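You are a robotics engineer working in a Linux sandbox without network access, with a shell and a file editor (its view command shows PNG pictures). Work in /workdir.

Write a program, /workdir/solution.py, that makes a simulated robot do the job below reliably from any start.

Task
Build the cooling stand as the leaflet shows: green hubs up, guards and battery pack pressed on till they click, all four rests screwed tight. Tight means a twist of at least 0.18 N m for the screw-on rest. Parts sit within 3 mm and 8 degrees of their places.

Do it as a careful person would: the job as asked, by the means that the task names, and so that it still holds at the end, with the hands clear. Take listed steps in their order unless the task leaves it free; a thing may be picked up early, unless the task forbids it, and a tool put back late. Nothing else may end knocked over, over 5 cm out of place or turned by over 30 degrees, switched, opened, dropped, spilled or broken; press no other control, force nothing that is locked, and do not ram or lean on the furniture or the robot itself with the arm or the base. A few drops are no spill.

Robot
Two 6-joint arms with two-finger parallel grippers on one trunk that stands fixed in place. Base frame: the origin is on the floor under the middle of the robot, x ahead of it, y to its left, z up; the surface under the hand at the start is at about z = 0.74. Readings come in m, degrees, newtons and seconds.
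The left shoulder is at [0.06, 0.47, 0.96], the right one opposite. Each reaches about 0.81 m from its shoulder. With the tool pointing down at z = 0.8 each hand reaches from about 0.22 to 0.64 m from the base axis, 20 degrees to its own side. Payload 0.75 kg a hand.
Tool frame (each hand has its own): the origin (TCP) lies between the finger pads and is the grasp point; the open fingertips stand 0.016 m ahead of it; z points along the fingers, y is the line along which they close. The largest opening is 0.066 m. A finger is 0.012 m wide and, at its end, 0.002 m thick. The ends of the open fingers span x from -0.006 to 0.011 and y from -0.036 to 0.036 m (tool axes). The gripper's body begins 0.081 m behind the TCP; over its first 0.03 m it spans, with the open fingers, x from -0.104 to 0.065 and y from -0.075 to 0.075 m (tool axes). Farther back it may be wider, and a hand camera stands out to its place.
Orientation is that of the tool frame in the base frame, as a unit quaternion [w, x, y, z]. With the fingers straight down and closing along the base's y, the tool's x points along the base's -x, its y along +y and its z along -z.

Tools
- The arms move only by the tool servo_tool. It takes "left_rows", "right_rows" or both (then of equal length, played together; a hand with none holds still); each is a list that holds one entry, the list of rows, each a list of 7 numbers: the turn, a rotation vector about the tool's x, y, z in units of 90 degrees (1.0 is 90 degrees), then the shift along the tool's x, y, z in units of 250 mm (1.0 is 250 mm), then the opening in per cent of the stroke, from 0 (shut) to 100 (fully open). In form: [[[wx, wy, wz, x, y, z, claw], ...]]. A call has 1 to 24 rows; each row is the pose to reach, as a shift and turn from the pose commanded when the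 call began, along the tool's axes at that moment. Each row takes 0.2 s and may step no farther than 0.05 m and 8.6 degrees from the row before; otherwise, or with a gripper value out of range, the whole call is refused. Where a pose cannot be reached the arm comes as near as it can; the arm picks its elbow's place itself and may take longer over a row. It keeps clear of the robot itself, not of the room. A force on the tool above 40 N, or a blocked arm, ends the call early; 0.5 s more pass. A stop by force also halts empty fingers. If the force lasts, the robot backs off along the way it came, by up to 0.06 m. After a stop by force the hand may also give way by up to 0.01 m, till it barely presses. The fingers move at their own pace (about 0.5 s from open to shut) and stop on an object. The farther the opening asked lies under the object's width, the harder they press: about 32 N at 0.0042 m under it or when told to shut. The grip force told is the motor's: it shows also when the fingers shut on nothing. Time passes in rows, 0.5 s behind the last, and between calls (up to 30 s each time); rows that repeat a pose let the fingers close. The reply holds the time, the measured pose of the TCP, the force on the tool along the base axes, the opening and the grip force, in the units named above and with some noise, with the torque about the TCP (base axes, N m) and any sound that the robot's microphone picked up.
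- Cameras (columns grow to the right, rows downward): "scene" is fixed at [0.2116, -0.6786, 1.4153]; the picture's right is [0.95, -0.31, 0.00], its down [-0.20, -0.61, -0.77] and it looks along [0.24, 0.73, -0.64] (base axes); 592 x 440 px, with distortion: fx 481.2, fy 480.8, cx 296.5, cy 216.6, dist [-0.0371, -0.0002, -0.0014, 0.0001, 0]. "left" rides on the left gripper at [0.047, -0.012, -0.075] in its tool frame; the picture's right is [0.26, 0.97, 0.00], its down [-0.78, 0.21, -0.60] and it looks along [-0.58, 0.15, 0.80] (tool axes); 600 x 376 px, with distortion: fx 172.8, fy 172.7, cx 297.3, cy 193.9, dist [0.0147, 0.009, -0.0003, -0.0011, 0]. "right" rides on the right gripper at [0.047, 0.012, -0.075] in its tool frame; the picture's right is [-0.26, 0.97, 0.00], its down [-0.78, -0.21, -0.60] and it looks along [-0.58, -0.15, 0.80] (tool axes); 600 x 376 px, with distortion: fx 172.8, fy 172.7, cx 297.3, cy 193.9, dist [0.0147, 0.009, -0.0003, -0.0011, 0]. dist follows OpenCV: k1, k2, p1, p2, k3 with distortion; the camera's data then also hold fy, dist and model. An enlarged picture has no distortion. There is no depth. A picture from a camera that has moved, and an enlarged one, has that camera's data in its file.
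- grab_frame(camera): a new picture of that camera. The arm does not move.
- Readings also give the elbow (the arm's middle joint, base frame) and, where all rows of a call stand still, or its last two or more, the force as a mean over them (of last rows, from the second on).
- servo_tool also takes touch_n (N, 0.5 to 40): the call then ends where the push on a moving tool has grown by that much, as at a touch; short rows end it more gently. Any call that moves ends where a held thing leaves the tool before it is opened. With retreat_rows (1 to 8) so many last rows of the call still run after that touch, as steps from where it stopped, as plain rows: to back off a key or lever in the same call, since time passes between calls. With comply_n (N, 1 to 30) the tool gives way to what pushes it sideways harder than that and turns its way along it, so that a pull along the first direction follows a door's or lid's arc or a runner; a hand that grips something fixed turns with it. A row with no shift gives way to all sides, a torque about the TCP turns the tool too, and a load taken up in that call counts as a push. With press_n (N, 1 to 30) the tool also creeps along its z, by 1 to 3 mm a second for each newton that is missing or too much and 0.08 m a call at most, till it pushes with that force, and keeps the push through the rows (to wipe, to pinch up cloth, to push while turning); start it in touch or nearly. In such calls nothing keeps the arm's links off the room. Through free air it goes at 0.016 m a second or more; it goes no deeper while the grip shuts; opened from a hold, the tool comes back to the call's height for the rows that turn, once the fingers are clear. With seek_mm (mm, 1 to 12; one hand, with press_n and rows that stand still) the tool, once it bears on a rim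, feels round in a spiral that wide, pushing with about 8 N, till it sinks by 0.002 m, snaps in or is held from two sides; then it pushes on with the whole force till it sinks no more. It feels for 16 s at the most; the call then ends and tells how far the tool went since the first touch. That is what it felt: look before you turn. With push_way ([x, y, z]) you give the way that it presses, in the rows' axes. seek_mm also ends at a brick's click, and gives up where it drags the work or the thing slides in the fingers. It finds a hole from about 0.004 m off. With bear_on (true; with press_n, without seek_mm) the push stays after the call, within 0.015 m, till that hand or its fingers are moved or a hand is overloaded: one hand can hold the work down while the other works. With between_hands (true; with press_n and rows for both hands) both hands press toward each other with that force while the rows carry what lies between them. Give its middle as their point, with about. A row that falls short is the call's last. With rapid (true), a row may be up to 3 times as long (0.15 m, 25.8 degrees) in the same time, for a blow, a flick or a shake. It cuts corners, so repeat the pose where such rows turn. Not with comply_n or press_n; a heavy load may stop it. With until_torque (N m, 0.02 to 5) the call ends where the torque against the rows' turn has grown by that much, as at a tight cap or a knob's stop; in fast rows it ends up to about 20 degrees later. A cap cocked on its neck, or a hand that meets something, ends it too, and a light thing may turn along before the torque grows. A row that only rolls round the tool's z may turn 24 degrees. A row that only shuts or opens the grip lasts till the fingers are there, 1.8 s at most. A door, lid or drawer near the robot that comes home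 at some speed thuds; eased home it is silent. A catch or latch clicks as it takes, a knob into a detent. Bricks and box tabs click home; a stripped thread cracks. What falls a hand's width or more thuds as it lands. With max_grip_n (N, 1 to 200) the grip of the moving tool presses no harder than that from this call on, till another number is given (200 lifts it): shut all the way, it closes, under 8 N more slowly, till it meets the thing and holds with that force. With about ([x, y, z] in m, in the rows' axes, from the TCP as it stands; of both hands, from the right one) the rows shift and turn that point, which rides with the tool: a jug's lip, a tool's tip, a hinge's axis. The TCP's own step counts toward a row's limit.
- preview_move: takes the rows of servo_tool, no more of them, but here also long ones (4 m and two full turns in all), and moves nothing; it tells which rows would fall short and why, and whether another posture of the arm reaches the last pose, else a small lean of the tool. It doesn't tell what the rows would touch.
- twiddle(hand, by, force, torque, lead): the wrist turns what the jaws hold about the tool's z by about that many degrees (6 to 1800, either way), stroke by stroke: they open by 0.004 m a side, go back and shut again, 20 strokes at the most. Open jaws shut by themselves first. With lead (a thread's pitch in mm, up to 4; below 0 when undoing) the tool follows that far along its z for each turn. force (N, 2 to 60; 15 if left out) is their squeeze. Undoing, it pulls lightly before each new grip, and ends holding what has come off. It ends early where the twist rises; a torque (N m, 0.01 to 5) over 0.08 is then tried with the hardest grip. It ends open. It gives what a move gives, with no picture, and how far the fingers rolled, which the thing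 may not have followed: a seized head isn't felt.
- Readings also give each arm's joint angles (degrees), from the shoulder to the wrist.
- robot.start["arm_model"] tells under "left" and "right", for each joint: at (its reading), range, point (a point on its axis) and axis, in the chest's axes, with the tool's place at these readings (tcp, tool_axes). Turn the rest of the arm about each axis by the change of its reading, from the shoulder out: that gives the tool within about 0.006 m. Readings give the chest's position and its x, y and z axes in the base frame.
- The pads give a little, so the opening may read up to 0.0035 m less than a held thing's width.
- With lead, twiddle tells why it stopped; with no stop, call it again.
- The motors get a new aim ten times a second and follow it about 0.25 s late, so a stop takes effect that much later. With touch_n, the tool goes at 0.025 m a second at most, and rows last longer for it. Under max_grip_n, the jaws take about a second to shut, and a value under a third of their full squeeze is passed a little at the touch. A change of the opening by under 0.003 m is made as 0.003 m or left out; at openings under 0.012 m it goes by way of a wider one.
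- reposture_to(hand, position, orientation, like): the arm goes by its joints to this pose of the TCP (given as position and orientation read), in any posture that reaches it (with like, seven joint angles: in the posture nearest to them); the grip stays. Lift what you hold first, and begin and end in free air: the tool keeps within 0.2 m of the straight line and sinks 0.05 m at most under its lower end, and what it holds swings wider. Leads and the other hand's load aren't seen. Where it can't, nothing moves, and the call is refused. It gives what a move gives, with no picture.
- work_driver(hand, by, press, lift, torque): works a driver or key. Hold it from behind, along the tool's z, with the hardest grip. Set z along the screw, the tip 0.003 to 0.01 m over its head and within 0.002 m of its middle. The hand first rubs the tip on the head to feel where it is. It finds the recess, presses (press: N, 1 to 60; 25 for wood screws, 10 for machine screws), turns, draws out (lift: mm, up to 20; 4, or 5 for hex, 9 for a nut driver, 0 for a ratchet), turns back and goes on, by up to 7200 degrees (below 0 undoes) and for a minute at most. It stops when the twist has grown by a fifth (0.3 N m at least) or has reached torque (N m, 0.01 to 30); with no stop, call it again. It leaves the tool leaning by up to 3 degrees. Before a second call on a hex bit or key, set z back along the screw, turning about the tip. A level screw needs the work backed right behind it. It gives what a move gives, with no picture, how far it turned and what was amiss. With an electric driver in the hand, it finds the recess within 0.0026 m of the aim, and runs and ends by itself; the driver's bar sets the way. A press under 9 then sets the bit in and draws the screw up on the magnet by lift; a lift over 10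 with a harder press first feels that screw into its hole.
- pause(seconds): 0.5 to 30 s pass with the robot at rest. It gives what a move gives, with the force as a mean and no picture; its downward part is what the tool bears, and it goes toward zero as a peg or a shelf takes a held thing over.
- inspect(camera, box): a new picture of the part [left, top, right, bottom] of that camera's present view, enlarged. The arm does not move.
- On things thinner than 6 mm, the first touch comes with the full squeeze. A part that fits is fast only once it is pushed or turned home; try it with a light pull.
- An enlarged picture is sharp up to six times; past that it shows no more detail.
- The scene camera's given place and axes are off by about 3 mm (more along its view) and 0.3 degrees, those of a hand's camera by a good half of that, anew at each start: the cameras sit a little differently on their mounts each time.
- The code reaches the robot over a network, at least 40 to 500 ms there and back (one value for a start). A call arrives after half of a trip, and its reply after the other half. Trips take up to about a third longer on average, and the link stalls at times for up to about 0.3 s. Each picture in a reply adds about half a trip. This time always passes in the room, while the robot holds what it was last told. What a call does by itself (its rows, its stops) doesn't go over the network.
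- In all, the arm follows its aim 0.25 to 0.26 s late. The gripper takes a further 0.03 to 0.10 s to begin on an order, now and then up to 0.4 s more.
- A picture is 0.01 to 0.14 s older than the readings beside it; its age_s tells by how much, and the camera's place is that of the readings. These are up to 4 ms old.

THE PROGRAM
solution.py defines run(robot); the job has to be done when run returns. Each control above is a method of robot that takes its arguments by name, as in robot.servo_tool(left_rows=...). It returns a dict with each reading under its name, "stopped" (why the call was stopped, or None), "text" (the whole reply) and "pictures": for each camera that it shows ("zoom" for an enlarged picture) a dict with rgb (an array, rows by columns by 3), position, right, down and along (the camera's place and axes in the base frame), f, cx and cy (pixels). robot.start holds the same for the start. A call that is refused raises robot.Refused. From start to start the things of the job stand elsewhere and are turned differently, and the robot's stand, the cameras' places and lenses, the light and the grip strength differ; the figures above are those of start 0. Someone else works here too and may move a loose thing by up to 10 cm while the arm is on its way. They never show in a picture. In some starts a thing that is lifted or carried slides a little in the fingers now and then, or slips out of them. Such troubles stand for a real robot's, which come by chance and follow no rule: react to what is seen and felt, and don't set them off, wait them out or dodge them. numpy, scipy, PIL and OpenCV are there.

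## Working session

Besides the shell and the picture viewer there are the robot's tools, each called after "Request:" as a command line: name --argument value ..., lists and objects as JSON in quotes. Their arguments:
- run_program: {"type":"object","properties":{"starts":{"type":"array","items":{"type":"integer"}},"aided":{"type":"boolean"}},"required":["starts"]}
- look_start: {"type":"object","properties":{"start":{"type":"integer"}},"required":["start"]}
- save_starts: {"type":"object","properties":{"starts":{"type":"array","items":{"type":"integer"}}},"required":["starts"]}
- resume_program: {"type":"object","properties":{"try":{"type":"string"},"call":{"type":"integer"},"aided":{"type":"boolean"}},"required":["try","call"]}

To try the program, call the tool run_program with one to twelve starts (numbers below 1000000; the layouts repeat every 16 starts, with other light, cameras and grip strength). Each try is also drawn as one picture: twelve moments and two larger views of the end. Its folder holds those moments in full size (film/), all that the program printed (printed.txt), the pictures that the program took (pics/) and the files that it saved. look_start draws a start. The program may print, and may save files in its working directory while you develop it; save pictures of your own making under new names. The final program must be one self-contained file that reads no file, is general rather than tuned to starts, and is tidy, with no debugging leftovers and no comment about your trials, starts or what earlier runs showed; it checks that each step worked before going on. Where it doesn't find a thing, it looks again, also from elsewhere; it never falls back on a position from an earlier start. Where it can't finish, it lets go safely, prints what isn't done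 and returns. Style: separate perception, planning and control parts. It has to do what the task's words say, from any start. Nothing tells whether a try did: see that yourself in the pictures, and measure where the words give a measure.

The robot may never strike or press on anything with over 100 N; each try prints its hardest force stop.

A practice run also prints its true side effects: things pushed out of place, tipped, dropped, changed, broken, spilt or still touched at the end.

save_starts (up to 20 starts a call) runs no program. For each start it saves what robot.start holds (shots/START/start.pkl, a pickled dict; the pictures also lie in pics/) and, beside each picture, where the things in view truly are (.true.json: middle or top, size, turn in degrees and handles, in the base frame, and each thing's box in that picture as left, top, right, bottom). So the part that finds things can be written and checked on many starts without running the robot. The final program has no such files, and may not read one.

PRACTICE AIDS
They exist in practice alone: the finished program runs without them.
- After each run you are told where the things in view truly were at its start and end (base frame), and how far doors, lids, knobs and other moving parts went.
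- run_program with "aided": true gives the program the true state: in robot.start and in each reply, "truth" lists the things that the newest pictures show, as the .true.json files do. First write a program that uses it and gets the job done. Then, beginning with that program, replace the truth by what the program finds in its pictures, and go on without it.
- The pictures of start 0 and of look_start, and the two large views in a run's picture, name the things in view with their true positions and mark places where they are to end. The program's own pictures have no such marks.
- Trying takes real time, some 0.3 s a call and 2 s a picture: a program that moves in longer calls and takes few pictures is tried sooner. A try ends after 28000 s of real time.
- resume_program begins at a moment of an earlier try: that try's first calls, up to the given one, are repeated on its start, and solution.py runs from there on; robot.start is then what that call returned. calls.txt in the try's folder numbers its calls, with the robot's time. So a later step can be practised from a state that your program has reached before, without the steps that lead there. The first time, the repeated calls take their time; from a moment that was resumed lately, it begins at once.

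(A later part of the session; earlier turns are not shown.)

View /workdir/pics/m.png

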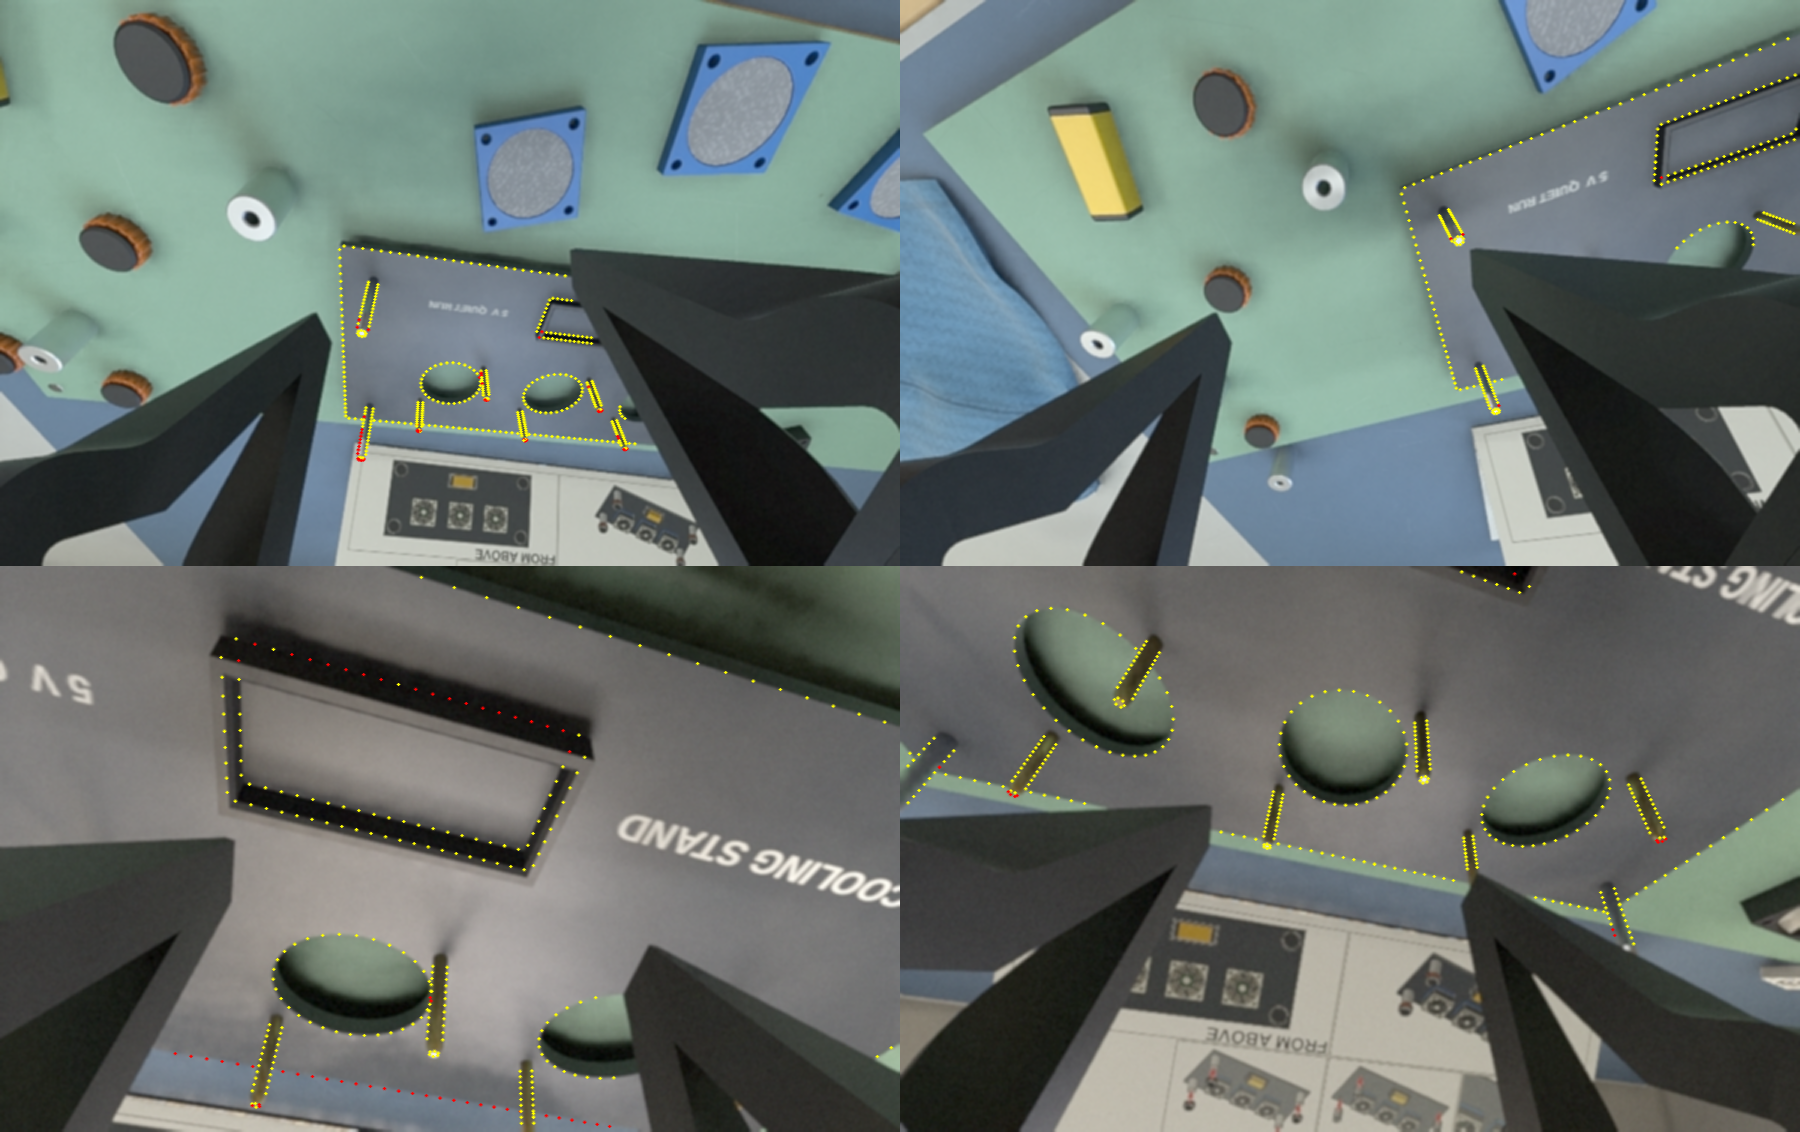

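```bash
cd /workdir; ls; ls src dev runs; wc -l src/* dev/*.py; cat src/a_base.py
```

```text
dev
pics
runs
shots
solution.py
src
start0
tools_truth.py
dev:
fr1.py
fr2.py
kin0.py
lib0.py
load.py
meas0.py
meas1.py
mont.py
plateobs.pkl
plot.py
t1.py
t2.py
t3.py
t4.py

runs:
002_start0
003_start0
004_start1
004_start11
004_start9
005_start0
006_start0
007_start0
007_start1
007_start2
008_start0

src:
a_base.py
b_shapes.py
c_fit.py
  125 src/a_base.py
  168 src/b_shapes.py
  185 src/c_fit.py
   22 dev/fr1.py
   22 dev/fr2.py
   38 dev/kin0.py
   28 dev/lib0.py
   57 dev/load.py
   39 dev/meas0.py
   19 dev/meas1.py
   10 dev/mont.py
   15 dev/plot.py
   15 dev/t1.py
    7 dev/t2.py
   23 dev/t3.py
   27 dev/t4.py
  800 total
"""Builds the cooling stand: filters, fans, guards, battery pack, spacer posts, screw-on rests.

The file has five parts: geometry, the shapes of the things, perception, planning and control.
The job that strings them together comes last. Lengths are in metres and angles in degrees;
a pose is a 4 x 4 matrix.
"""
import itertools
from dataclasses import dataclass, field

import cv2
import numpy as np
from scipy.spatial import ConvexHull
from scipy.spatial.transform import Rotation

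# ======================================================================================
# Geometry
# ======================================================================================

MM = 0.001
X, Y, Z = np.eye(3)


def unit(v):
    v = np.asarray(v, float)
    return v / np.maximum(np.linalg.norm(v, axis=-1, keepdims=True), 1e-12)


def spin(vector):
    """Rotation matrix of a rotation vector in degrees."""
    return cv2.Rodrigues(np.radians(np.asarray(vector, float)))[0]


def spin_of(rotation):
    """Rotation vector, in degrees, of a rotation matrix."""
    return Rotation.from_matrix(rotation[:3, :3]).as_rotvec(degrees=True)


def pose(position=(0, 0, 0), rotation=None):
    result = np.eye(4)
    result[:3, 3] = position
    if rotation is not None:
        result[:3, :3] = rotation
    return result


def turn(vector, about=(0, 0, 0)):
    """The motion that turns by a rotation vector about a point."""
    rotation = spin(vector)
    return pose(np.asarray(about) - rotation @ about, rotation)


def inverse(p):
    return pose(-p[:3, :3].T @ p[:3, 3], p[:3, :3].T)


def carry(p, points):
    return np.asarray(points) @ p[:3, :3].T + p[:3, 3]


def blend(a, b, share):
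    """The pose that lies the given share of the way from a to b."""
    rotation = spin(share * spin_of(b[:3, :3] @ a[:3, :3].T)) @ a[:3, :3]
    return pose(a[:3, 3] + share * (b[:3, 3] - a[:3, 3]), rotation)


def gap(a, b):
    """Distance and angle between two poses."""
    return np.linalg.norm(a[:3, 3] - b[:3, 3]), np.linalg.norm(spin_of(a[:3, :3].T @ b[:3, :3]))


def angle_between(a, b):
    return np.degrees(np.arccos(np.clip(unit(a) @ unit(b), -1, 1)))


def swing(a, b):
    """The least rotation that takes direction a to direction b."""
    return spin(unit(np.cross(a, b)) * angle_between(a, b))


def wrap(angle, period=360.0):
    return (angle + period / 2) % period - period / 2


def heading(direction):
    return np.degrees(np.arctan2(direction[1], direction[0]))


def compass(angle):
    """Level unit vectors with the given headings."""
    a = np.radians(angle)
    return np.stack([np.cos(a), np.sin(a), np.zeros_like(a)], axis=-1)


class Solid:
    """A convex body: the hull of some corners."""

    def __init__(self, corners, planes=None):
        self.corners = np.asarray(corners, float)
        if planes is None:
            planes = np.unique(ConvexHull(self.corners).equations.round(7), axis=0)
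        self.planes = planes

    def at(self, p):
        return Solid(carry(p, self.corners), self.planes @ inverse(p))

    def depth(self, points):
        """About how far each point lies outside the body; below zero inside."""
        return (points @ self.planes[:, :3].T + self.planes[:, 3]).max(axis=1)

    def hides(self, points, grow=0.0):
        """Which of the points cannot be seen from the origin for this body."""
        rate = points @ self.planes[:, :3].T
        cut = (grow - self.planes[:, 3]) / np.where(np.abs(rate) < 1e-12, 1e-12, rate)
        enter = np.where(rate < 0, cut, 0.0).max(axis=1)
        leave = np.where(rate >= 0, cut, 1.0).min(axis=1)
        return enter < leave


def box(low, high):
    return Solid(list(itertools.product(*zip(low, high))))


def drum(x, y, radius, bottom, top):
    rim = compass(np.arange(0, 360, 30.0)) * radius + [x, y, 0]
    return Solid(np.vstack([rim + Z * bottom, rim + Z * top]))
```

```bash
cd /workdir; cat src/b_shapes.py src/c_fit.py
```

```text
# ======================================================================================
# Shapes of the things
# ======================================================================================

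# How the colour just inside an edge differs from that just outside, as weights of log(R, G, B).
ANY = (0.0, 0.0, 0.0)
BRIGHT = (0.33, 0.33, 0.33)
DARK = (-0.33, -0.33, -0.33)
GREEN = (-1.0, 2.0, -1.0)
NOT_GREEN = (1.0, -2.0, 1.0)
BLUE = (-1.0, 0.0, 1.0)
NOT_BLUE = (1.0, 0.0, -1.0)
YELLOW = (0.5, 0.5, -1.0)
ORANGE = (1.0, -0.6, -0.4)

# An edge is a table with one row for each of its points.
POINT, ALONG, OUTWARD, COLOUR, WEIGHT = slice(0, 3), slice(3, 6), slice(6, 9), slice(9, 12), 12


def edge(points, along, outward, colour, weight):
    table = np.empty((len(points), 13))
    table[:, POINT], table[:, ALONG], table[:, OUTWARD] = points, along, outward
    table[:, COLOUR], table[:, WEIGHT] = colour, weight
    return table


def line(a, b, outward, colour, step=2 * MM, weight=1.0):
    a, b = np.asarray(a, float), np.asarray(b, float)
    count = max(2, round(np.linalg.norm(b - a) / step))
    shares = (np.arange(count)[:, None] + 0.5) / count
    return edge(a + shares * (b - a), unit(b - a), outward, colour, weight)


def circle(centre, radius, colour, count=32, weight=1.0):
    outward = compass(np.arange(count) * 360.0 / count + 5)
    return edge(centre + outward * radius, np.cross(Z, outward), outward, colour, weight)


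def facing(table, eye, toward=True):
    """The rows of an edge whose outward side is turned toward the eye, or else away from it."""
    return table[(((eye - table[:, POINT]) * table[:, OUTWARD]).sum(axis=1) > 0) == toward]


def rectangle(x0, x1, y0, y1, z, colour, step=2 * MM, weight=1.0):
    corners = [(x0, y0, z), (x1, y0, z), (x1, y1, z), (x0, y1, z)]
    return np.vstack([line(corners[i], corners[(i + 1) % 4], out, colour, step, weight)
                      for i, out in enumerate((-Y, X, Y, -X))])


def flanks(x, y, radius, bottom, top, eye, colour, step=2 * MM, weight=1.0):
    """The two outlines of an upright cylinder as the eye sees them."""
    to_eye = eye - (x, y, eye[2])
    half = np.degrees(np.arccos(min(1.0, radius / max(np.linalg.norm(to_eye), 1e-9))))
    sides = compass(heading(to_eye) + np.array([half, -half]))
    return np.vstack([line(out * radius + (x, y, bottom), out * radius + (x, y, top), out, colour,
                           step, weight) for out in sides])


def block_outline(half_x, half_y, height, eye, colour, weight=1.0):
    """Edges of a block under z = 0: its outline, and the rim of its top where a side shows."""
    def rim(z, tint, share):
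        return rectangle(-half_x, half_x, -half_y, half_y, z, tint, 2.5 * MM, weight * share)
    return np.vstack([facing(rim(0, colour, 1.0), eye, False), facing(rim(0, ANY, 0.6), eye),
                      facing(rim(-height, colour, 0.6), eye)])


# The plate's frame: the origin in the middle of its top, x from the battery holder to the fans.
PLATE_HALF = np.array([75, 155]) * MM
PLATE_TOP = 16 * MM                      # over the board
BAYS = np.array([(24, 78, 0), (24, 0, 0), (24, -78, 0)]) * MM
BAY_RADIUS = 21 * MM
PIN_OFFSETS = np.array([(-20, 20, 0), (20, -20, 0)]) * MM
PINS = np.array([bay + offset for bay in BAYS for offset in PIN_OFFSETS])
PIN_RADIUS, PIN_HEIGHT = 2 * MM, 29.5 * MM
STUDS = np.array([(56, 136, 0), (-56, 136, 0), (56, -136, 0), (-56, -136, 0)]) * MM
STUD_RADIUS, STUD_HEIGHT = 3 * MM, 48 * MM
HOLDER = np.array([-44, 0, 0]) * MM
HOLDER_HALF, HOLDER_WALL, HOLDER_HEIGHT = np.array([14.3, 30.8]) * MM, 2.5 * MM, 6 * MM


def plate_edges(eye):
    (hx, hy), (fx, fy) = PLATE_HALF, HOLDER_HALF
    ix, iy = HOLDER_HALF - HOLDER_WALL
    x = HOLDER[0]
    edges = [facing(rectangle(-hx, hx, -hy, hy, 0, NOT_GREEN, 5 * MM), eye, False),
             facing(rectangle(-hx, hx, -hy, hy, 0, BRIGHT, 5 * MM, 0.5), eye),
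             facing(rectangle(x - fx, x + fx, -fy, fy, 0, DARK, 3 * MM), eye),
             facing(rectangle(x - fx, x + fx, -fy, fy, HOLDER_HEIGHT, ANY, 3 * MM, 0.6), eye, False),
             facing(rectangle(x - ix, x + ix, -iy, iy, 0, BRIGHT, 3 * MM), eye, False)]
    for bay in BAYS:
        edges += [facing(circle(bay, BAY_RADIUS, GREEN), eye),
                  facing(circle(bay, BAY_RADIUS, DARK), eye, False)]
    for x, y, _ in PINS:
        edges += [flanks(x, y, PIN_RADIUS, 2 * MM, PIN_HEIGHT - 3 * MM, eye, YELLOW),
                  circle((x, y, PIN_HEIGHT), 1.1 * MM, BRIGHT, 6, 0.6)]
    for x, y, _ in STUDS:
        edges += [flanks(x, y, STUD_RADIUS, 2 * MM, STUD_HEIGHT - 2 * MM, eye, ANY, 3 * MM)]
    return np.vstack(edges)


# A part's frame: the origin in the middle of its top, z up.
SQUARE_HALF = 24.85 * MM
FILTER_HEIGHT, FAN_HEIGHT, GUARD_HEIGHT = 8.6 * MM, 15 * MM, 8.6 * MM
POST_RADIUS, POST_HEIGHT = 10.7 * MM, 38 * MM
REST_RADIUS, REST_HEIGHT = 15 * MM, 17 * MM
BATTERY_HALF, BATTERY_HEIGHT = np.array([11, 27.5]) * MM, 18 * MM


def corner_holes(weight=1.0):
    return np.vstack([circle((x, y, 0), 2.5 * MM, DARK, 10, weight)
                      for x, y in itertools.product((-20 * MM, 20 * MM), repeat=2)])


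def filter_edges(eye):
    return np.vstack([block_outline(SQUARE_HALF, SQUARE_HALF, FILTER_HEIGHT, eye, BLUE),
                      corner_holes(), circle((0, 0, 0), 21.1 * MM, NOT_BLUE, 40)])


def fan_edges(eye):
    return np.vstack([block_outline(SQUARE_HALF, SQUARE_HALF, FAN_HEIGHT, eye, ANY),
                      corner_holes(), circle((0, 0, 0), 23.7 * MM, ANY, 32, 0.6),
                      circle((0, 0, 0), 8.4 * MM, GREEN, 32)])


def guard_edges(eye):
    rings = [facing(circle((0, 0, 0), r * MM, BRIGHT, 24, 0.6), eye, False) for r in (5.4, 10.2, 14.8, 19.4)]
    return np.vstack([block_outline(SQUARE_HALF, SQUARE_HALF, GUARD_HEIGHT, eye, BRIGHT),
                      corner_holes(), circle((0, 0, 0), 23.4 * MM, DARK, 36), *rings])


@dataclass(frozen=True, eq=False)
class Shape:
    name: str
    edges: callable
    solids: tuple
    height: float
    width: float            # between the fingers
    period: float           # the least turn about z that leaves it the same; 0 if it is round


def slab(half_x, half_y, height):
    return (box((-half_x, -half_y, -height), (half_x, half_y, 0)),)


PLATE = Shape("plate", plate_edges,
              slab(*PLATE_HALF, 6 * MM)
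              + tuple(drum(x, y, PIN_RADIUS, 0, PIN_HEIGHT - 2 * MM) for x, y, _ in PINS)
              + tuple(drum(x, y, STUD_RADIUS, 0, STUD_HEIGHT) for x, y, _ in STUDS),
              PLATE_TOP, 0, 360)
FILTER = Shape("filter", filter_edges, slab(SQUARE_HALF, SQUARE_HALF, FILTER_HEIGHT),
               FILTER_HEIGHT, 2 * SQUARE_HALF, 90)
FAN = Shape("fan", fan_edges, slab(SQUARE_HALF, SQUARE_HALF, FAN_HEIGHT), FAN_HEIGHT, 2 * SQUARE_HALF, 90)
GUARD = Shape("guard", guard_edges, slab(SQUARE_HALF, SQUARE_HALF, GUARD_HEIGHT),
              GUARD_HEIGHT, 2 * SQUARE_HALF, 90)


# A finger in the tool's frame, with its inner face at y = 0.
FINGER = (Solid(np.array([(x, y, z) for x, thick, z in ((-1.5, 2, 16), (8.2, 2, 16), (21, 18, -37), (-14, 18, -37))
                          for y in (0, thick)]) * MM),
          Solid(np.array([(x, y, z) for y in (0, 25) for x, z in (
              (21, -37), (28.5, -47), (29, -55), (20, -72), (-18, -72), (-18, -55), (-14, -37))]) * MM))


def finger_solids(opening):
    sides = pose((0, opening / 2, 0)), pose((0, -opening / 2, 0), np.diag([1.0, -1.0, 1.0]))
    return [Solid(carry(side, part.corners), part.planes @ np.linalg.inv(side)) for side in sides for part in FINGER]


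# ======================================================================================
# Perception: pictures, and fitting a shape's edges to them
# ======================================================================================

class View:
    """An undistorted picture, the pose of its camera, and the bodies that stand in the way."""

    def __init__(self, picture, camera=None, screens=()):
        self.rgb = cv2.GaussianBlur(picture["rgb"].astype(np.float32), (0, 0), 0.7)
        self.f = float(picture["f"])
        self.centre = np.array([picture["cx"], picture["cy"]], float)
        self.size = np.array(self.rgb.shape[1::-1])
        self.camera = camera_pose(picture) if camera is None else camera
        self.screens = list(screens)          # in the camera's frame

    def pixels(self, points):
        """Pixels of points that are given in the camera's frame."""
        return self.centre + self.f * points[..., :2] / np.maximum(points[..., 2:], 1e-3)

    def project(self, points):
        return self.pixels(carry(inverse(self.camera), points))

    def ray(self, pixel):
        return unit(self.camera[:3, :3] @ np.append((pixel - self.centre) / self.f, 1.0))

    def on_level(self, pixel, z):
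        ray = self.ray(pixel)
        return self.camera[:3, 3] + ray * (z - self.camera[2, 3]) / min(ray[2], -1e-3)

    def inside(self, pixels, margin=3):
        return ((pixels >= margin) & (pixels < self.size - margin)).all(axis=-1)

    def sample(self, pixels, image=None):
        pixels = np.asarray(pixels, np.float32)
        return cv2.remap(self.rgb if image is None else image, pixels[..., 0], pixels[..., 1],
                         cv2.INTER_LINEAR, borderMode=cv2.BORDER_REPLICATE)

    def shows(self, points, others=()):
        """Which points (base frame) are in the picture and hidden neither by a screen nor by others."""
        to_camera = inverse(self.camera)
        points = carry(to_camera, points)
        seen = self.inside(self.pixels(points)) & (points[:, 2] > 0.02)
        for solid in self.screens:
            seen &= ~solid.hides(points, 0.6 * MM)
        for solid in others:
            seen &= ~solid.at(to_camera).hides(points, 0.8 * MM)
        return seen

    def visible_edges(self, shape, place, others=()):
        """The rows of a shape's edge table that should show if it lies at the given place."""
        in_camera = inverse(self.camera) @ place
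        table = shape.edges(inverse(in_camera)[:3, 3])
        table = table[self.shows(carry(place, table[:, POINT]), others)]
        points = carry(in_camera, table[:, POINT])
        seen = np.ones(len(table), bool)
        for solid in shape.solids:
            seen &= ~solid.at(in_camera).hides(points, -0.7 * MM)
        return table[seen]

    def trace(self, table, in_camera):
        """Pixels and outward normals of an edge table at one pose, or at a stack of poses."""
        rotation = np.swapaxes(in_camera[..., :3, :3], -1, -2)
        points = table[:, POINT] @ rotation + in_camera[..., None, :3, 3]
        pixels = self.pixels(points)
        along = unit(self.pixels(points + 0.1 * MM * table[:, ALONG] @ rotation) - pixels)
        outward = self.pixels(points + 0.1 * MM * table[:, OUTWARD] @ rotation) - pixels
        normals = along[..., ::-1] * [1, -1]
        return pixels, normals * np.where((normals * outward).sum(axis=-1, keepdims=True) < 0, -1, 1)


def camera_pose(picture):
    axes = np.array([picture["right"], picture["down"], picture["along"]], float).T
    u, _, vt = np.linalg.svd(axes)
    return pose(picture["position"], u @ vt)


def logs(rgb):
    return np.log(rgb + 12.0)


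def contrast(inner, outer, colour):
    """How well the step between two log colours agrees with the expected one: 0 to 1."""
    step = inner - outer
    expected = np.abs(colour).sum(axis=-1) > 0
    amount = np.where(expected, (step * colour).sum(axis=-1), 0.45 * np.linalg.norm(step, axis=-1))
    return np.clip((amount - 0.03) / 0.15, 0.0, 1.0)


def edge_candidates(view, pixels, normals, colour, reach, keep=4):
    """Offsets along each normal at which the picture has an edge, and how well each suits."""
    side = 3
    steps = np.arange(-reach - side, reach + side + 1)
    track = pixels[:, None] + steps[:, None] * normals[:, None]
    along = normals[:, None, ::-1] * [1, -1]
    profile = sum(view.sample(track + k * along) for k in (-1, 0, 1)) / 3
    slope = np.linalg.norm(profile[:, 2:] - profile[:, :-2], axis=2)
    before, here, after = (slope[:, side - 1 + k:slope.shape[1] - side + 1 + k] for k in (-1, 0, 1))
    tone = logs(profile)
    suits = contrast(tone[:, :-2 * side], tone[:, 2 * side:], colour[:, None])
    suits *= (here >= before) & (here > after) & (here > 2.5)
    offsets = steps[side:-side] + 0.5 * (before - after) / np.minimum(before - 2 * here + after, -1e-6)
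    rank = suits * here ** 0.5
    best = np.argsort(-rank, axis=1)[:, :keep]
    rank = np.take_along_axis(rank, best, 1)
    suits = np.take_along_axis(suits, best, 1) * (0.4 + 0.6 * rank / np.maximum(rank[:, :1], 1e-6))
    return np.take_along_axis(np.clip(offsets, -reach - 1, reach + 1), best, 1), suits


@dataclass
class Fit:
    place: np.ndarray       # pose in the base frame
    score: float = 0.0      # share of the expected edges that were found
    count: float = 0.0      # edge points that were expected
    spread: np.ndarray = field(default_factory=lambda: np.full(6, np.inf))


def fit_shape(view, shape, guess, leeway, reach=8, others=(), pivot=(0, 0, 0), start=None):
    """Move a shape till its edges lie on those of the picture.

    leeway tells how far the guess may be off: three lengths and three angles along the shape's
    own axes, the turns taken about the pivot. start, if given, is where the search begins.
    """
    pivot = np.asarray(pivot, float)
    scale = np.r_[leeway[:3], np.radians(leeway[3:])]
    to_camera = inverse(view.camera)
    place = guess if start is None else start
    for span in sorted({reach, max(3, reach // 2), 3}, reverse=True):
        table = view.visible_edges(shape, place, others)
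        if len(table) < 12:
            return Fit(place)
        pixels, normals = view.trace(table, to_camera @ place)
        offsets, suits = edge_candidates(view, pixels, normals, table[:, COLOUR], span)
        for width in np.geomspace(span * 0.7, max(0.8, span * 0.2), 5):
            in_camera = to_camera @ place
            points = carry(in_camera, table[:, POINT])
            misses = offsets - ((view.pixels(points) - pixels) * normals).sum(axis=1)[:, None]
            belief = suits * np.exp(-0.5 * (misses / width) ** 2)
            pick = belief.argmax(axis=1)[:, None]
            miss = np.take_along_axis(misses, pick, 1)[:, 0]
            weight = np.take_along_axis(belief, pick, 1)[:, 0] * table[:, WEIGHT]
            pull = np.c_[normals, -(normals * points[:, :2]).sum(axis=1) / points[:, 2]]
            pull = (pull * view.f / points[:, 2:]) @ in_camera[:3, :3]
            jacobian = np.c_[pull, np.cross(table[:, POINT] - pivot, pull)] * scale
            drift = inverse(guess) @ place
            drift = np.r_[carry(drift, pivot) - pivot, np.radians(spin_of(drift))] / scale
            trust = weight / (1.0 + width) ** 2
            normal = jacobian.T @ (jacobian * trust[:, None]) + np.eye(6)
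            step = np.linalg.solve(normal, jacobian.T @ (trust * miss) - drift) * scale
            place = place @ pose(step[:3]) @ turn(np.degrees(step[3:]), pivot)
    found = (suits * np.exp(-0.5 * (misses / 1.3) ** 2)).max(axis=1)
    spread = np.sqrt(np.diag(np.linalg.inv(normal))) * np.asarray(leeway)
    return Fit(place, float(found @ table[:, WEIGHT] / table[:, WEIGHT].sum()), table[:, WEIGHT].sum(), spread)


def edge_scores(view, table, places, blur):
    """How well the edge table lies on the picture at each of many places, to within blur pixels."""
    tone = logs(cv2.GaussianBlur(view.rgb, (0, 0), blur * 0.5))
    pixels, normals = view.trace(table, inverse(view.camera) @ places)
    inner, outer = (view.sample(pixels + k * blur * normals, tone) for k in (-1, 1))
    return (contrast(inner * 0.6, outer * 0.6, table[:, COLOUR]) * view.inside(pixels)) @ table[:, WEIGHT]


def search_shape(view, shape, guess, leeway, others=(), pivot=(0, 0, 0), radius=40):
    """Like fit_shape, for a guess that may be up to radius pixels off in the picture."""
    table = view.visible_edges(shape, guess, others)
    if len(table) < 12:
        return Fit(guess)
    table = table[::max(1, len(table) // 150)]
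    blur = max(3.0, radius / 10)
    shifts = np.arange(-radius, radius + 1, blur) / view.f
    middle = carry(guess, table[:, POINT].mean(axis=0))
    eye, axes = view.camera[:3, 3], view.camera[:3, :3]
    places = np.tile(guess, (len(shifts) ** 2, 1, 1))
    places[:, :3, 3] += np.array(list(itertools.product(shifts, shifts))) @ axes[:, :2].T * (
        (middle - eye) @ axes[:, 2])
    scores = edge_scores(view, table, places, blur)
    fits = []
    for _ in range(3):
        best = scores.argmax()
        fits.append(fit_shape(view, shape, guess, leeway, int(3 * blur), others, pivot, places[best]))
        apart = np.linalg.norm(places[:, :3, 3] - places[best, :3, 3], axis=1)
        scores[apart < 2.5 * blur / view.f * np.linalg.norm(middle - eye)] = -1
    return max(fits, key=lambda fit: fit.score)
```

```bash
cd /workdir; cat dev/load.py dev/lib0.py dev/kin0.py; cat solution.py
```

```text
import glob,os,sys,json,pickle
SRC=os.path.join(os.path.dirname(os.path.abspath(__file__)),'..','src')
for _f in sorted(glob.glob(SRC+'/[a-y]_*.py')): exec(compile(open(_f).read(),_f,'exec'))
np.set_printoptions(precision=2,suppress=True,linewidth=200)
def loadpic(path):
    p=json.load(open(path.replace('.png','.json'))); p['rgb']=cv2.imread(path)[:,:,::-1].copy(); return p
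def draw(view,items,scale=1,gamma=.7):
    im=(255*(view.rgb[:,:,::-1]/255)**gamma).astype(np.uint8); im=cv2.resize(im,None,fx=scale,fy=scale,interpolation=cv2.INTER_CUBIC)
    for it in items:
        shape,place=it[:2]; others=it[2] if len(it)>2 else ()
        t=view.visible_edges(shape,place,others)
        if len(t)==0: continue
        px,n=view.trace(t,inverse(view.camera)@place)
        off,su=edge_candidates(view,px,n,t[:,COLOUR],3); ok=(su*np.exp(-.5*(off/1.3)**2)).max(1)>.3
        for p,o in zip(px,ok): cv2.circle(im,tuple((((p+.5)*scale-.5)*16).astype(int)),16,(0,255,255) if o else (0,0,255),-1,cv2.LINE_AA,4)
    return im
def grid(ims,n):
    h=max(i.shape[0] for i in ims);w=max(i.shape[1] for i in ims)
    ims=[cv2.copyMakeBorder(i,0,h-i.shape[0],0,w-i.shape[1],cv2.BORDER_CONSTANT) for i in ims]
    while len(ims)%n: ims=ims+[np.zeros_like(ims[0])]
    return np.vstack([np.hstack(ims[i:i+n]) for i in range(0,len(ims),n)])
def label(im,t):
    cv2.putText(im,t,(4,14),0,.45,(0,0,0),3);cv2.putText(im,t,(4,14),0,.45,(255,255,255),1); return im
def toolpose(r,sd):
    q=r[sd+'_orientation']; return pose(r[sd+'_position'],Rotation.from_quat([*q[1:],q[0]]).as_matrix())
def truthpose(t):
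    if t['name']=='stand plate': return pose([*t['centre'][:2],0.768],spin([0,0,t['yaw']+90]))
    return pose([*t['centre'][:2],t['foot_top_z'][1]],spin([0,0,t['yaw']]))
def handview(e):
    sd=e['side']; T=toolpose(e['r'],sd); C=camera_pose(e['pic']); M=inverse(C)@T
    return View(e['pic'],C,[s.at(M) for s in finger_solids(e['r'][sd+'_opening'])]),T
def bundle(make,P,obs,iters=4,fixed=(),prior=1.0,verbose=True):
    """make(P)->Shape ; obs: list of [view,place,others]; refines P (mm) and places"""
    from scipy.spatial import cKDTree
    names=[k for k in P if k not in fixed]
    for it in range(iters):
        sh=make(P); shs=[make({**P,k:P[k]+.01}) for k in names]
        A=np.eye(len(names))/prior**2*.01; b=np.zeros(len(names)); tot=[];sc=[]
        for o in obs:
            v,pl,oth=o; f=fit_shape(v,sh,pl,[.01]*3+[5]*3,5,oth); o[1]=pl=f.place; sc.append(f.score)
            t=v.visible_edges(sh,pl,oth)
            if len(t)<12: continue
            ic=inverse(v.camera)@pl; px,n=v.trace(t,ic); off,su=edge_candidates(v,px,n,t[:,COLOUR],5)
            be=su*np.exp(-.5*(off/(2.5 if it<iters-2 else 1.3))**2); k=be.argmax(1); r=off[np.arange(len(k)),k]; w=be.max(1)*t[:,WEIGHT]
            eye=inverse(ic)[:3,3]; Js=[]
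            for s2 in shs:
                t2=s2.edges(eye); d,i=cKDTree(np.c_[t2[:,POINT],t2[:,OUTWARD]*.01]).query(np.c_[t[:,POINT],t[:,OUTWARD]*.01])
                Js.append(((v.pixels(carry(ic,t2[i,POINT]))-px)*n).sum(1)/.01*(d<1e-4))
            Js=np.array(Js).T
            Jp=np.array([((v.pixels(carry(ic@(pose(np.eye(3)[j]*1e-5) if j<3 else turn(np.eye(3)[j-3]*.01)),t[:,POINT]))-px)*n).sum(1)/.01 for j in range(6)]).T
            H=np.linalg.inv(Jp.T@(Jp*w[:,None])+np.eye(6)*.01); G=Js.T@(Jp*w[:,None])
            A+=Js.T@(Js*w[:,None])-G@H@G.T; b+=Js.T@(w*r)-G@H@(Jp.T@(w*r)); tot.append((w@r**2)/w.sum())
        d=np.linalg.solve(A,b)
        for k,x in zip(names,d): P[k]+=x
        if verbose: print('rms %.3f score %.3f'%(np.sqrt(np.mean(tot)),np.mean(sc)))
    sd=np.sqrt(np.diag(np.linalg.inv(A)))
    print(', '.join('%s %.2f(%.2f)'%(k,P[k],s) for k,s in zip(names,sd)))
import pickle, time, os, numpy as np
from scipy.spatial.transform import Rotation as Rot
def q2R(q): return Rot.from_quat([q[1],q[2],q[3],q[0]]).as_matrix()
DOWN=np.diag([-1.,1,-1])
def Rz(a): return Rot.from_euler('z',a,degrees=True).as_matrix()
def Ry(a): return Rot.from_euler('y',a,degrees=True).as_matrix()
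def Rx(a): return Rot.from_euler('x',a,degrees=True).as_matrix()
class Arm:
    def __init__(s,robot,side):
        s.r=robot; s.side=side; s.read(robot.start); s.cp=s.p.copy(); s.cR=s.R.copy(); s.claw=100
    def read(s,r):
        s.last=r; s.p=np.array(r[s.side+'_position']); s.R=q2R(r[s.side+'_orientation'])
        s.f=np.array(r[s.side+'_wrist_force']); s.op=r[s.side+'_opening']; s.q=r[s.side+'_joint angles']
    def go(s,p,R=None,claw=None,step=0.03,hold=0,verbose=True,**kw):
        p=np.array(p,float); R=s.cR if R is None else R
        if claw is not None: s.claw=claw
        while True:
            d=s.cR.T@(p-s.cp); w=Rot.from_matrix(s.cR.T@R).as_rotvec()
            n=max(1,int(np.ceil(max(np.linalg.norm(d)/step,np.degrees(np.linalg.norm(w))/8))))
            m=min(n,24-hold)
            rows=[list(w*i/n/(np.pi/2))+list(d*i/n/.25)+[s.claw] for i in range(1,m+1)]
            rows+= [rows[-1]]*hold
            t=time.time()
            r=s.r.servo_tool(**{s.side+'_rows':[[[float(x) for x in row] for row in rows]]},**kw)
            s.cp=s.cp+s.cR@d*m/n; s.cR=s.cR@Rot.from_rotvec(w*m/n).as_matrix()
            s.read(r)
            if verbose: print(s.side,'cmd',s.cp.round(4),'err',((s.p-s.cp)*1000).round(1),np.degrees(Rot.from_matrix(s.R@s.cR.T).as_rotvec()).round(2),'f',s.f,'op',s.op,'t',r['clock'],'stop',r['stopped'],list(r.get('pictures',{})),'%.1fs'%(time.time()-t))
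            if m==n or r['stopped']: return r
import pickle,numpy as np
from scipy.spatial.transform import Rotation as Rot
from lib0 import q2R,Rz,Ry,Rx,DOWN
UP=np.hypot(.3,.06); BEND=np.degrees(np.arctan2(.06,.3)); FORE=.3; HAND=.2
def fk(side,q):
    s=1 if side=='left' else -1
    A=Rz(-s*q[0]); sh=np.array([.06,.47*s,.96])
    el=sh+A@Ry(q[1])@[.06,0,.3]
    F=A@Ry(q[1]+q[2]); w=el+F@[0,0,FORE]
    T=F@Rz(-s*q[3])@Ry(q[4])@Rz(-s*q[5])
    return w+T[:,2]*HAND,T
def ik(side,p,R):
    s=1 if side=='left' else -1
    w=p-R[:,2]*HAND-[.06,.47*s,.96]
    az=np.degrees(np.arctan2(w[1],w[0])); r=np.hypot(w[0],w[1]); d=np.linalg.norm(w)
    e=np.degrees(np.arccos(np.clip((d*d-UP**2-FORE**2)/(2*UP*FORE),-1,1)))
    u=np.degrees(np.arctan2(r,w[2])-np.arctan2(FORE*np.sin(np.radians(e)),UP+FORE*np.cos(np.radians(e))))
    q1=u-BEND; q2=e+BEND
    M=(Rz(az)@Ry(q1+q2)).T@R
    a,b,c=Rot.from_matrix(M).as_euler('ZYZ',degrees=True)
    return np.array([-s*az,q1,q2,-s*a,b,-s*c])
def jac(side,q):
    p,R=fk(side,q); J=np.zeros((6,6))
    for i in range(6):
        d=np.zeros(6); d[i]=1e-3
        p2,R2=fk(side,q+d); J[:3,i]=(p2-p)/np.radians(1e-3); J[3:,i]=Rot.from_matrix(R2@R.T).as_rotvec()/np.radians(1e-3)
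    return J
if __name__=='__main__':
  np.set_printoptions(precision=2,suppress=True,linewidth=200)
  D=pickle.load(open('../runs/007_start1/log.pkl','rb'))
  off={'left':np.array([-0.0029,0.004,-0.0061]),'right':np.array([0.0003,0.0009,-0.0042])}
  prev=None
  for e in D['log'][:50]:
    sd=e['side']; r=e['r']; q=np.delete(r[sd+'_joint angles'],2); p,R=fk(sd,q)
    pm=np.array(r[sd+'_position']); Rm=q2R(r[sd+'_orientation'])
    qi=ik(sd,pm,Rm); qc=ik(sd,e['cp'],e['cR'])
    tau=jac(sd,q).T@np.r_[r[sd+'_wrist_force'],r[sd+'_torque']]
    print(((p-pm)*1000).round(1),'dq',(q-prev if prev is not None else q),'qc-q',qc-qi,'tau',tau); prev=q
import pickle, time, os, numpy as np
from scipy.spatial.transform import Rotation as Rot
def q2R(q): return Rot.from_quat([q[1],q[2],q[3],q[0]]).as_matrix()
DOWN=np.diag([-1.,1,-1])
def Rz(a): return Rot.from_euler('z',a,degrees=True).as_matrix()
def Ry(a): return Rot.from_euler('y',a,degrees=True).as_matrix()
def Rx(a): return Rot.from_euler('x',a,degrees=True).as_matrix()
class Arm:
    def __init__(s,robot,side):
        s.r=robot; s.side=side; s.read(robot.start); s.cp=s.p.copy(); s.cR=s.R.copy(); s.claw=100
    def read(s,r):
        s.last=r; s.p=np.array(r[s.side+'_position']); s.R=q2R(r[s.side+'_orientation'])
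        s.f=np.array(r[s.side+'_wrist_force']); s.op=r[s.side+'_opening']; s.q=r[s.side+'_joint angles']
    def go(s,p,R=None,claw=None,step=0.03,hold=0,verbose=True,**kw):
        p=np.array(p,float); R=s.cR if R is None else R
        if claw is not None: s.claw=claw
        while True:
            d=s.cR.T@(p-s.cp); w=Rot.from_matrix(s.cR.T@R).as_rotvec()
            n=max(1,int(np.ceil(max(np.linalg.norm(d)/step,np.degrees(np.linalg.norm(w))/8))))
            m=min(n,24-hold)
            rows=[list(w*i/n/(np.pi/2))+list(d*i/n/.25)+[s.claw] for i in range(1,m+1)]
            rows+= [rows[-1]]*hold
            t=time.time()
            r=s.r.servo_tool(**{s.side+'_rows':[[[float(x) for x in row] for row in rows]]},**kw)
            s.cp=s.cp+s.cR@d*m/n; s.cR=s.cR@Rot.from_rotvec(w*m/n).as_matrix()
            s.read(r)
            if verbose: print(s.side,'cmd',s.cp.round(4),'err',((s.p-s.cp)*1000).round(1),np.degrees(Rot.from_matrix(s.R@s.cR.T).as_rotvec()).round(2),'f',s.f,'op',s.op,'t',r['clock'],'stop',r['stopped'],list(r.get('pictures',{})),'%.1fs'%(time.time()-t))
            if m==n or r['stopped']: return r
def run(robot):
    L=Arm(robot,'left'); R=Arm(robot,'right'); log=[]
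    c=np.array(robot.start['truth'][0]['centre'])
    def snap(A,tag,box=[100,30,500,281]):
        r=robot.inspect(camera=A.side,box=box)
        log.append(dict(side=A.side,tag=tag,cp=A.cp.copy(),cR=A.cR.copy(),r={k:v for k,v in A.last.items() if k not in('truth','text')},pic=r['pictures']['zoom']))
    R.go([0.35,-0.3,0.95],DOWN,verbose=False)
    for claw in (100,75,45,30,0):
        R.go([0.35,-0.3,0.95],claw=claw,verbose=False); snap(R,'fing',[0,0,600,376])
    R.go([0.464,-0.24,0.84],claw=100,verbose=False)
    R.go([0.455,-0.24,0.80],Ry(-35)@DOWN,verbose=False);snap(R,'rest',[240,110,360,210]);
    R.go([0.464,-0.24,0.84],DOWN,verbose=False)
    R.go([0.39,-0.32,0.84],Rz(60)@DOWN,verbose=False);R.go([0.39,-0.32,0.80],verbose=False);snap(R,'bat',[200,70,400,220]);
    R.go([0.39,-0.32,0.81],Rz(0)@Ry(-30)@DOWN,verbose=False);snap(R,'bat',[200,70,400,220]);
    R.go([0.39,-0.32,0.86],DOWN,verbose=False)
    R.go([0.423,-0.117,0.86],verbose=False);R.go([0.423,-0.117,0.825],Ry(-30)@DOWN,verbose=False);snap(R,'post',[220,90,380,220]);R.go([0.35,-0.3,0.95],DOWN,verbose=False)
    L.go([0.47,0.09,0.88],Ry(-20)@DOWN,verbose=False);L.go([0.48,0.07,0.82],verbose=False);snap(L,'holder',[180,60,420,220]);
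    L.go([0.47,0.19,0.86],verbose=False);L.go([0.475,0.20,0.845],Ry(-35)@DOWN,verbose=False);snap(L,'stud',[240,90,360,200]);
    L.go([0.50,0.15,0.85],verbose=False);L.go([0.535,0.16,0.825],verbose=False);snap(L,'pin',[240,90,360,200]);L.go([0.4,0.2,0.95],verbose=False)
    pickle.dump(dict(log=log,start=robot.start),open('log.pkl','wb'))
```

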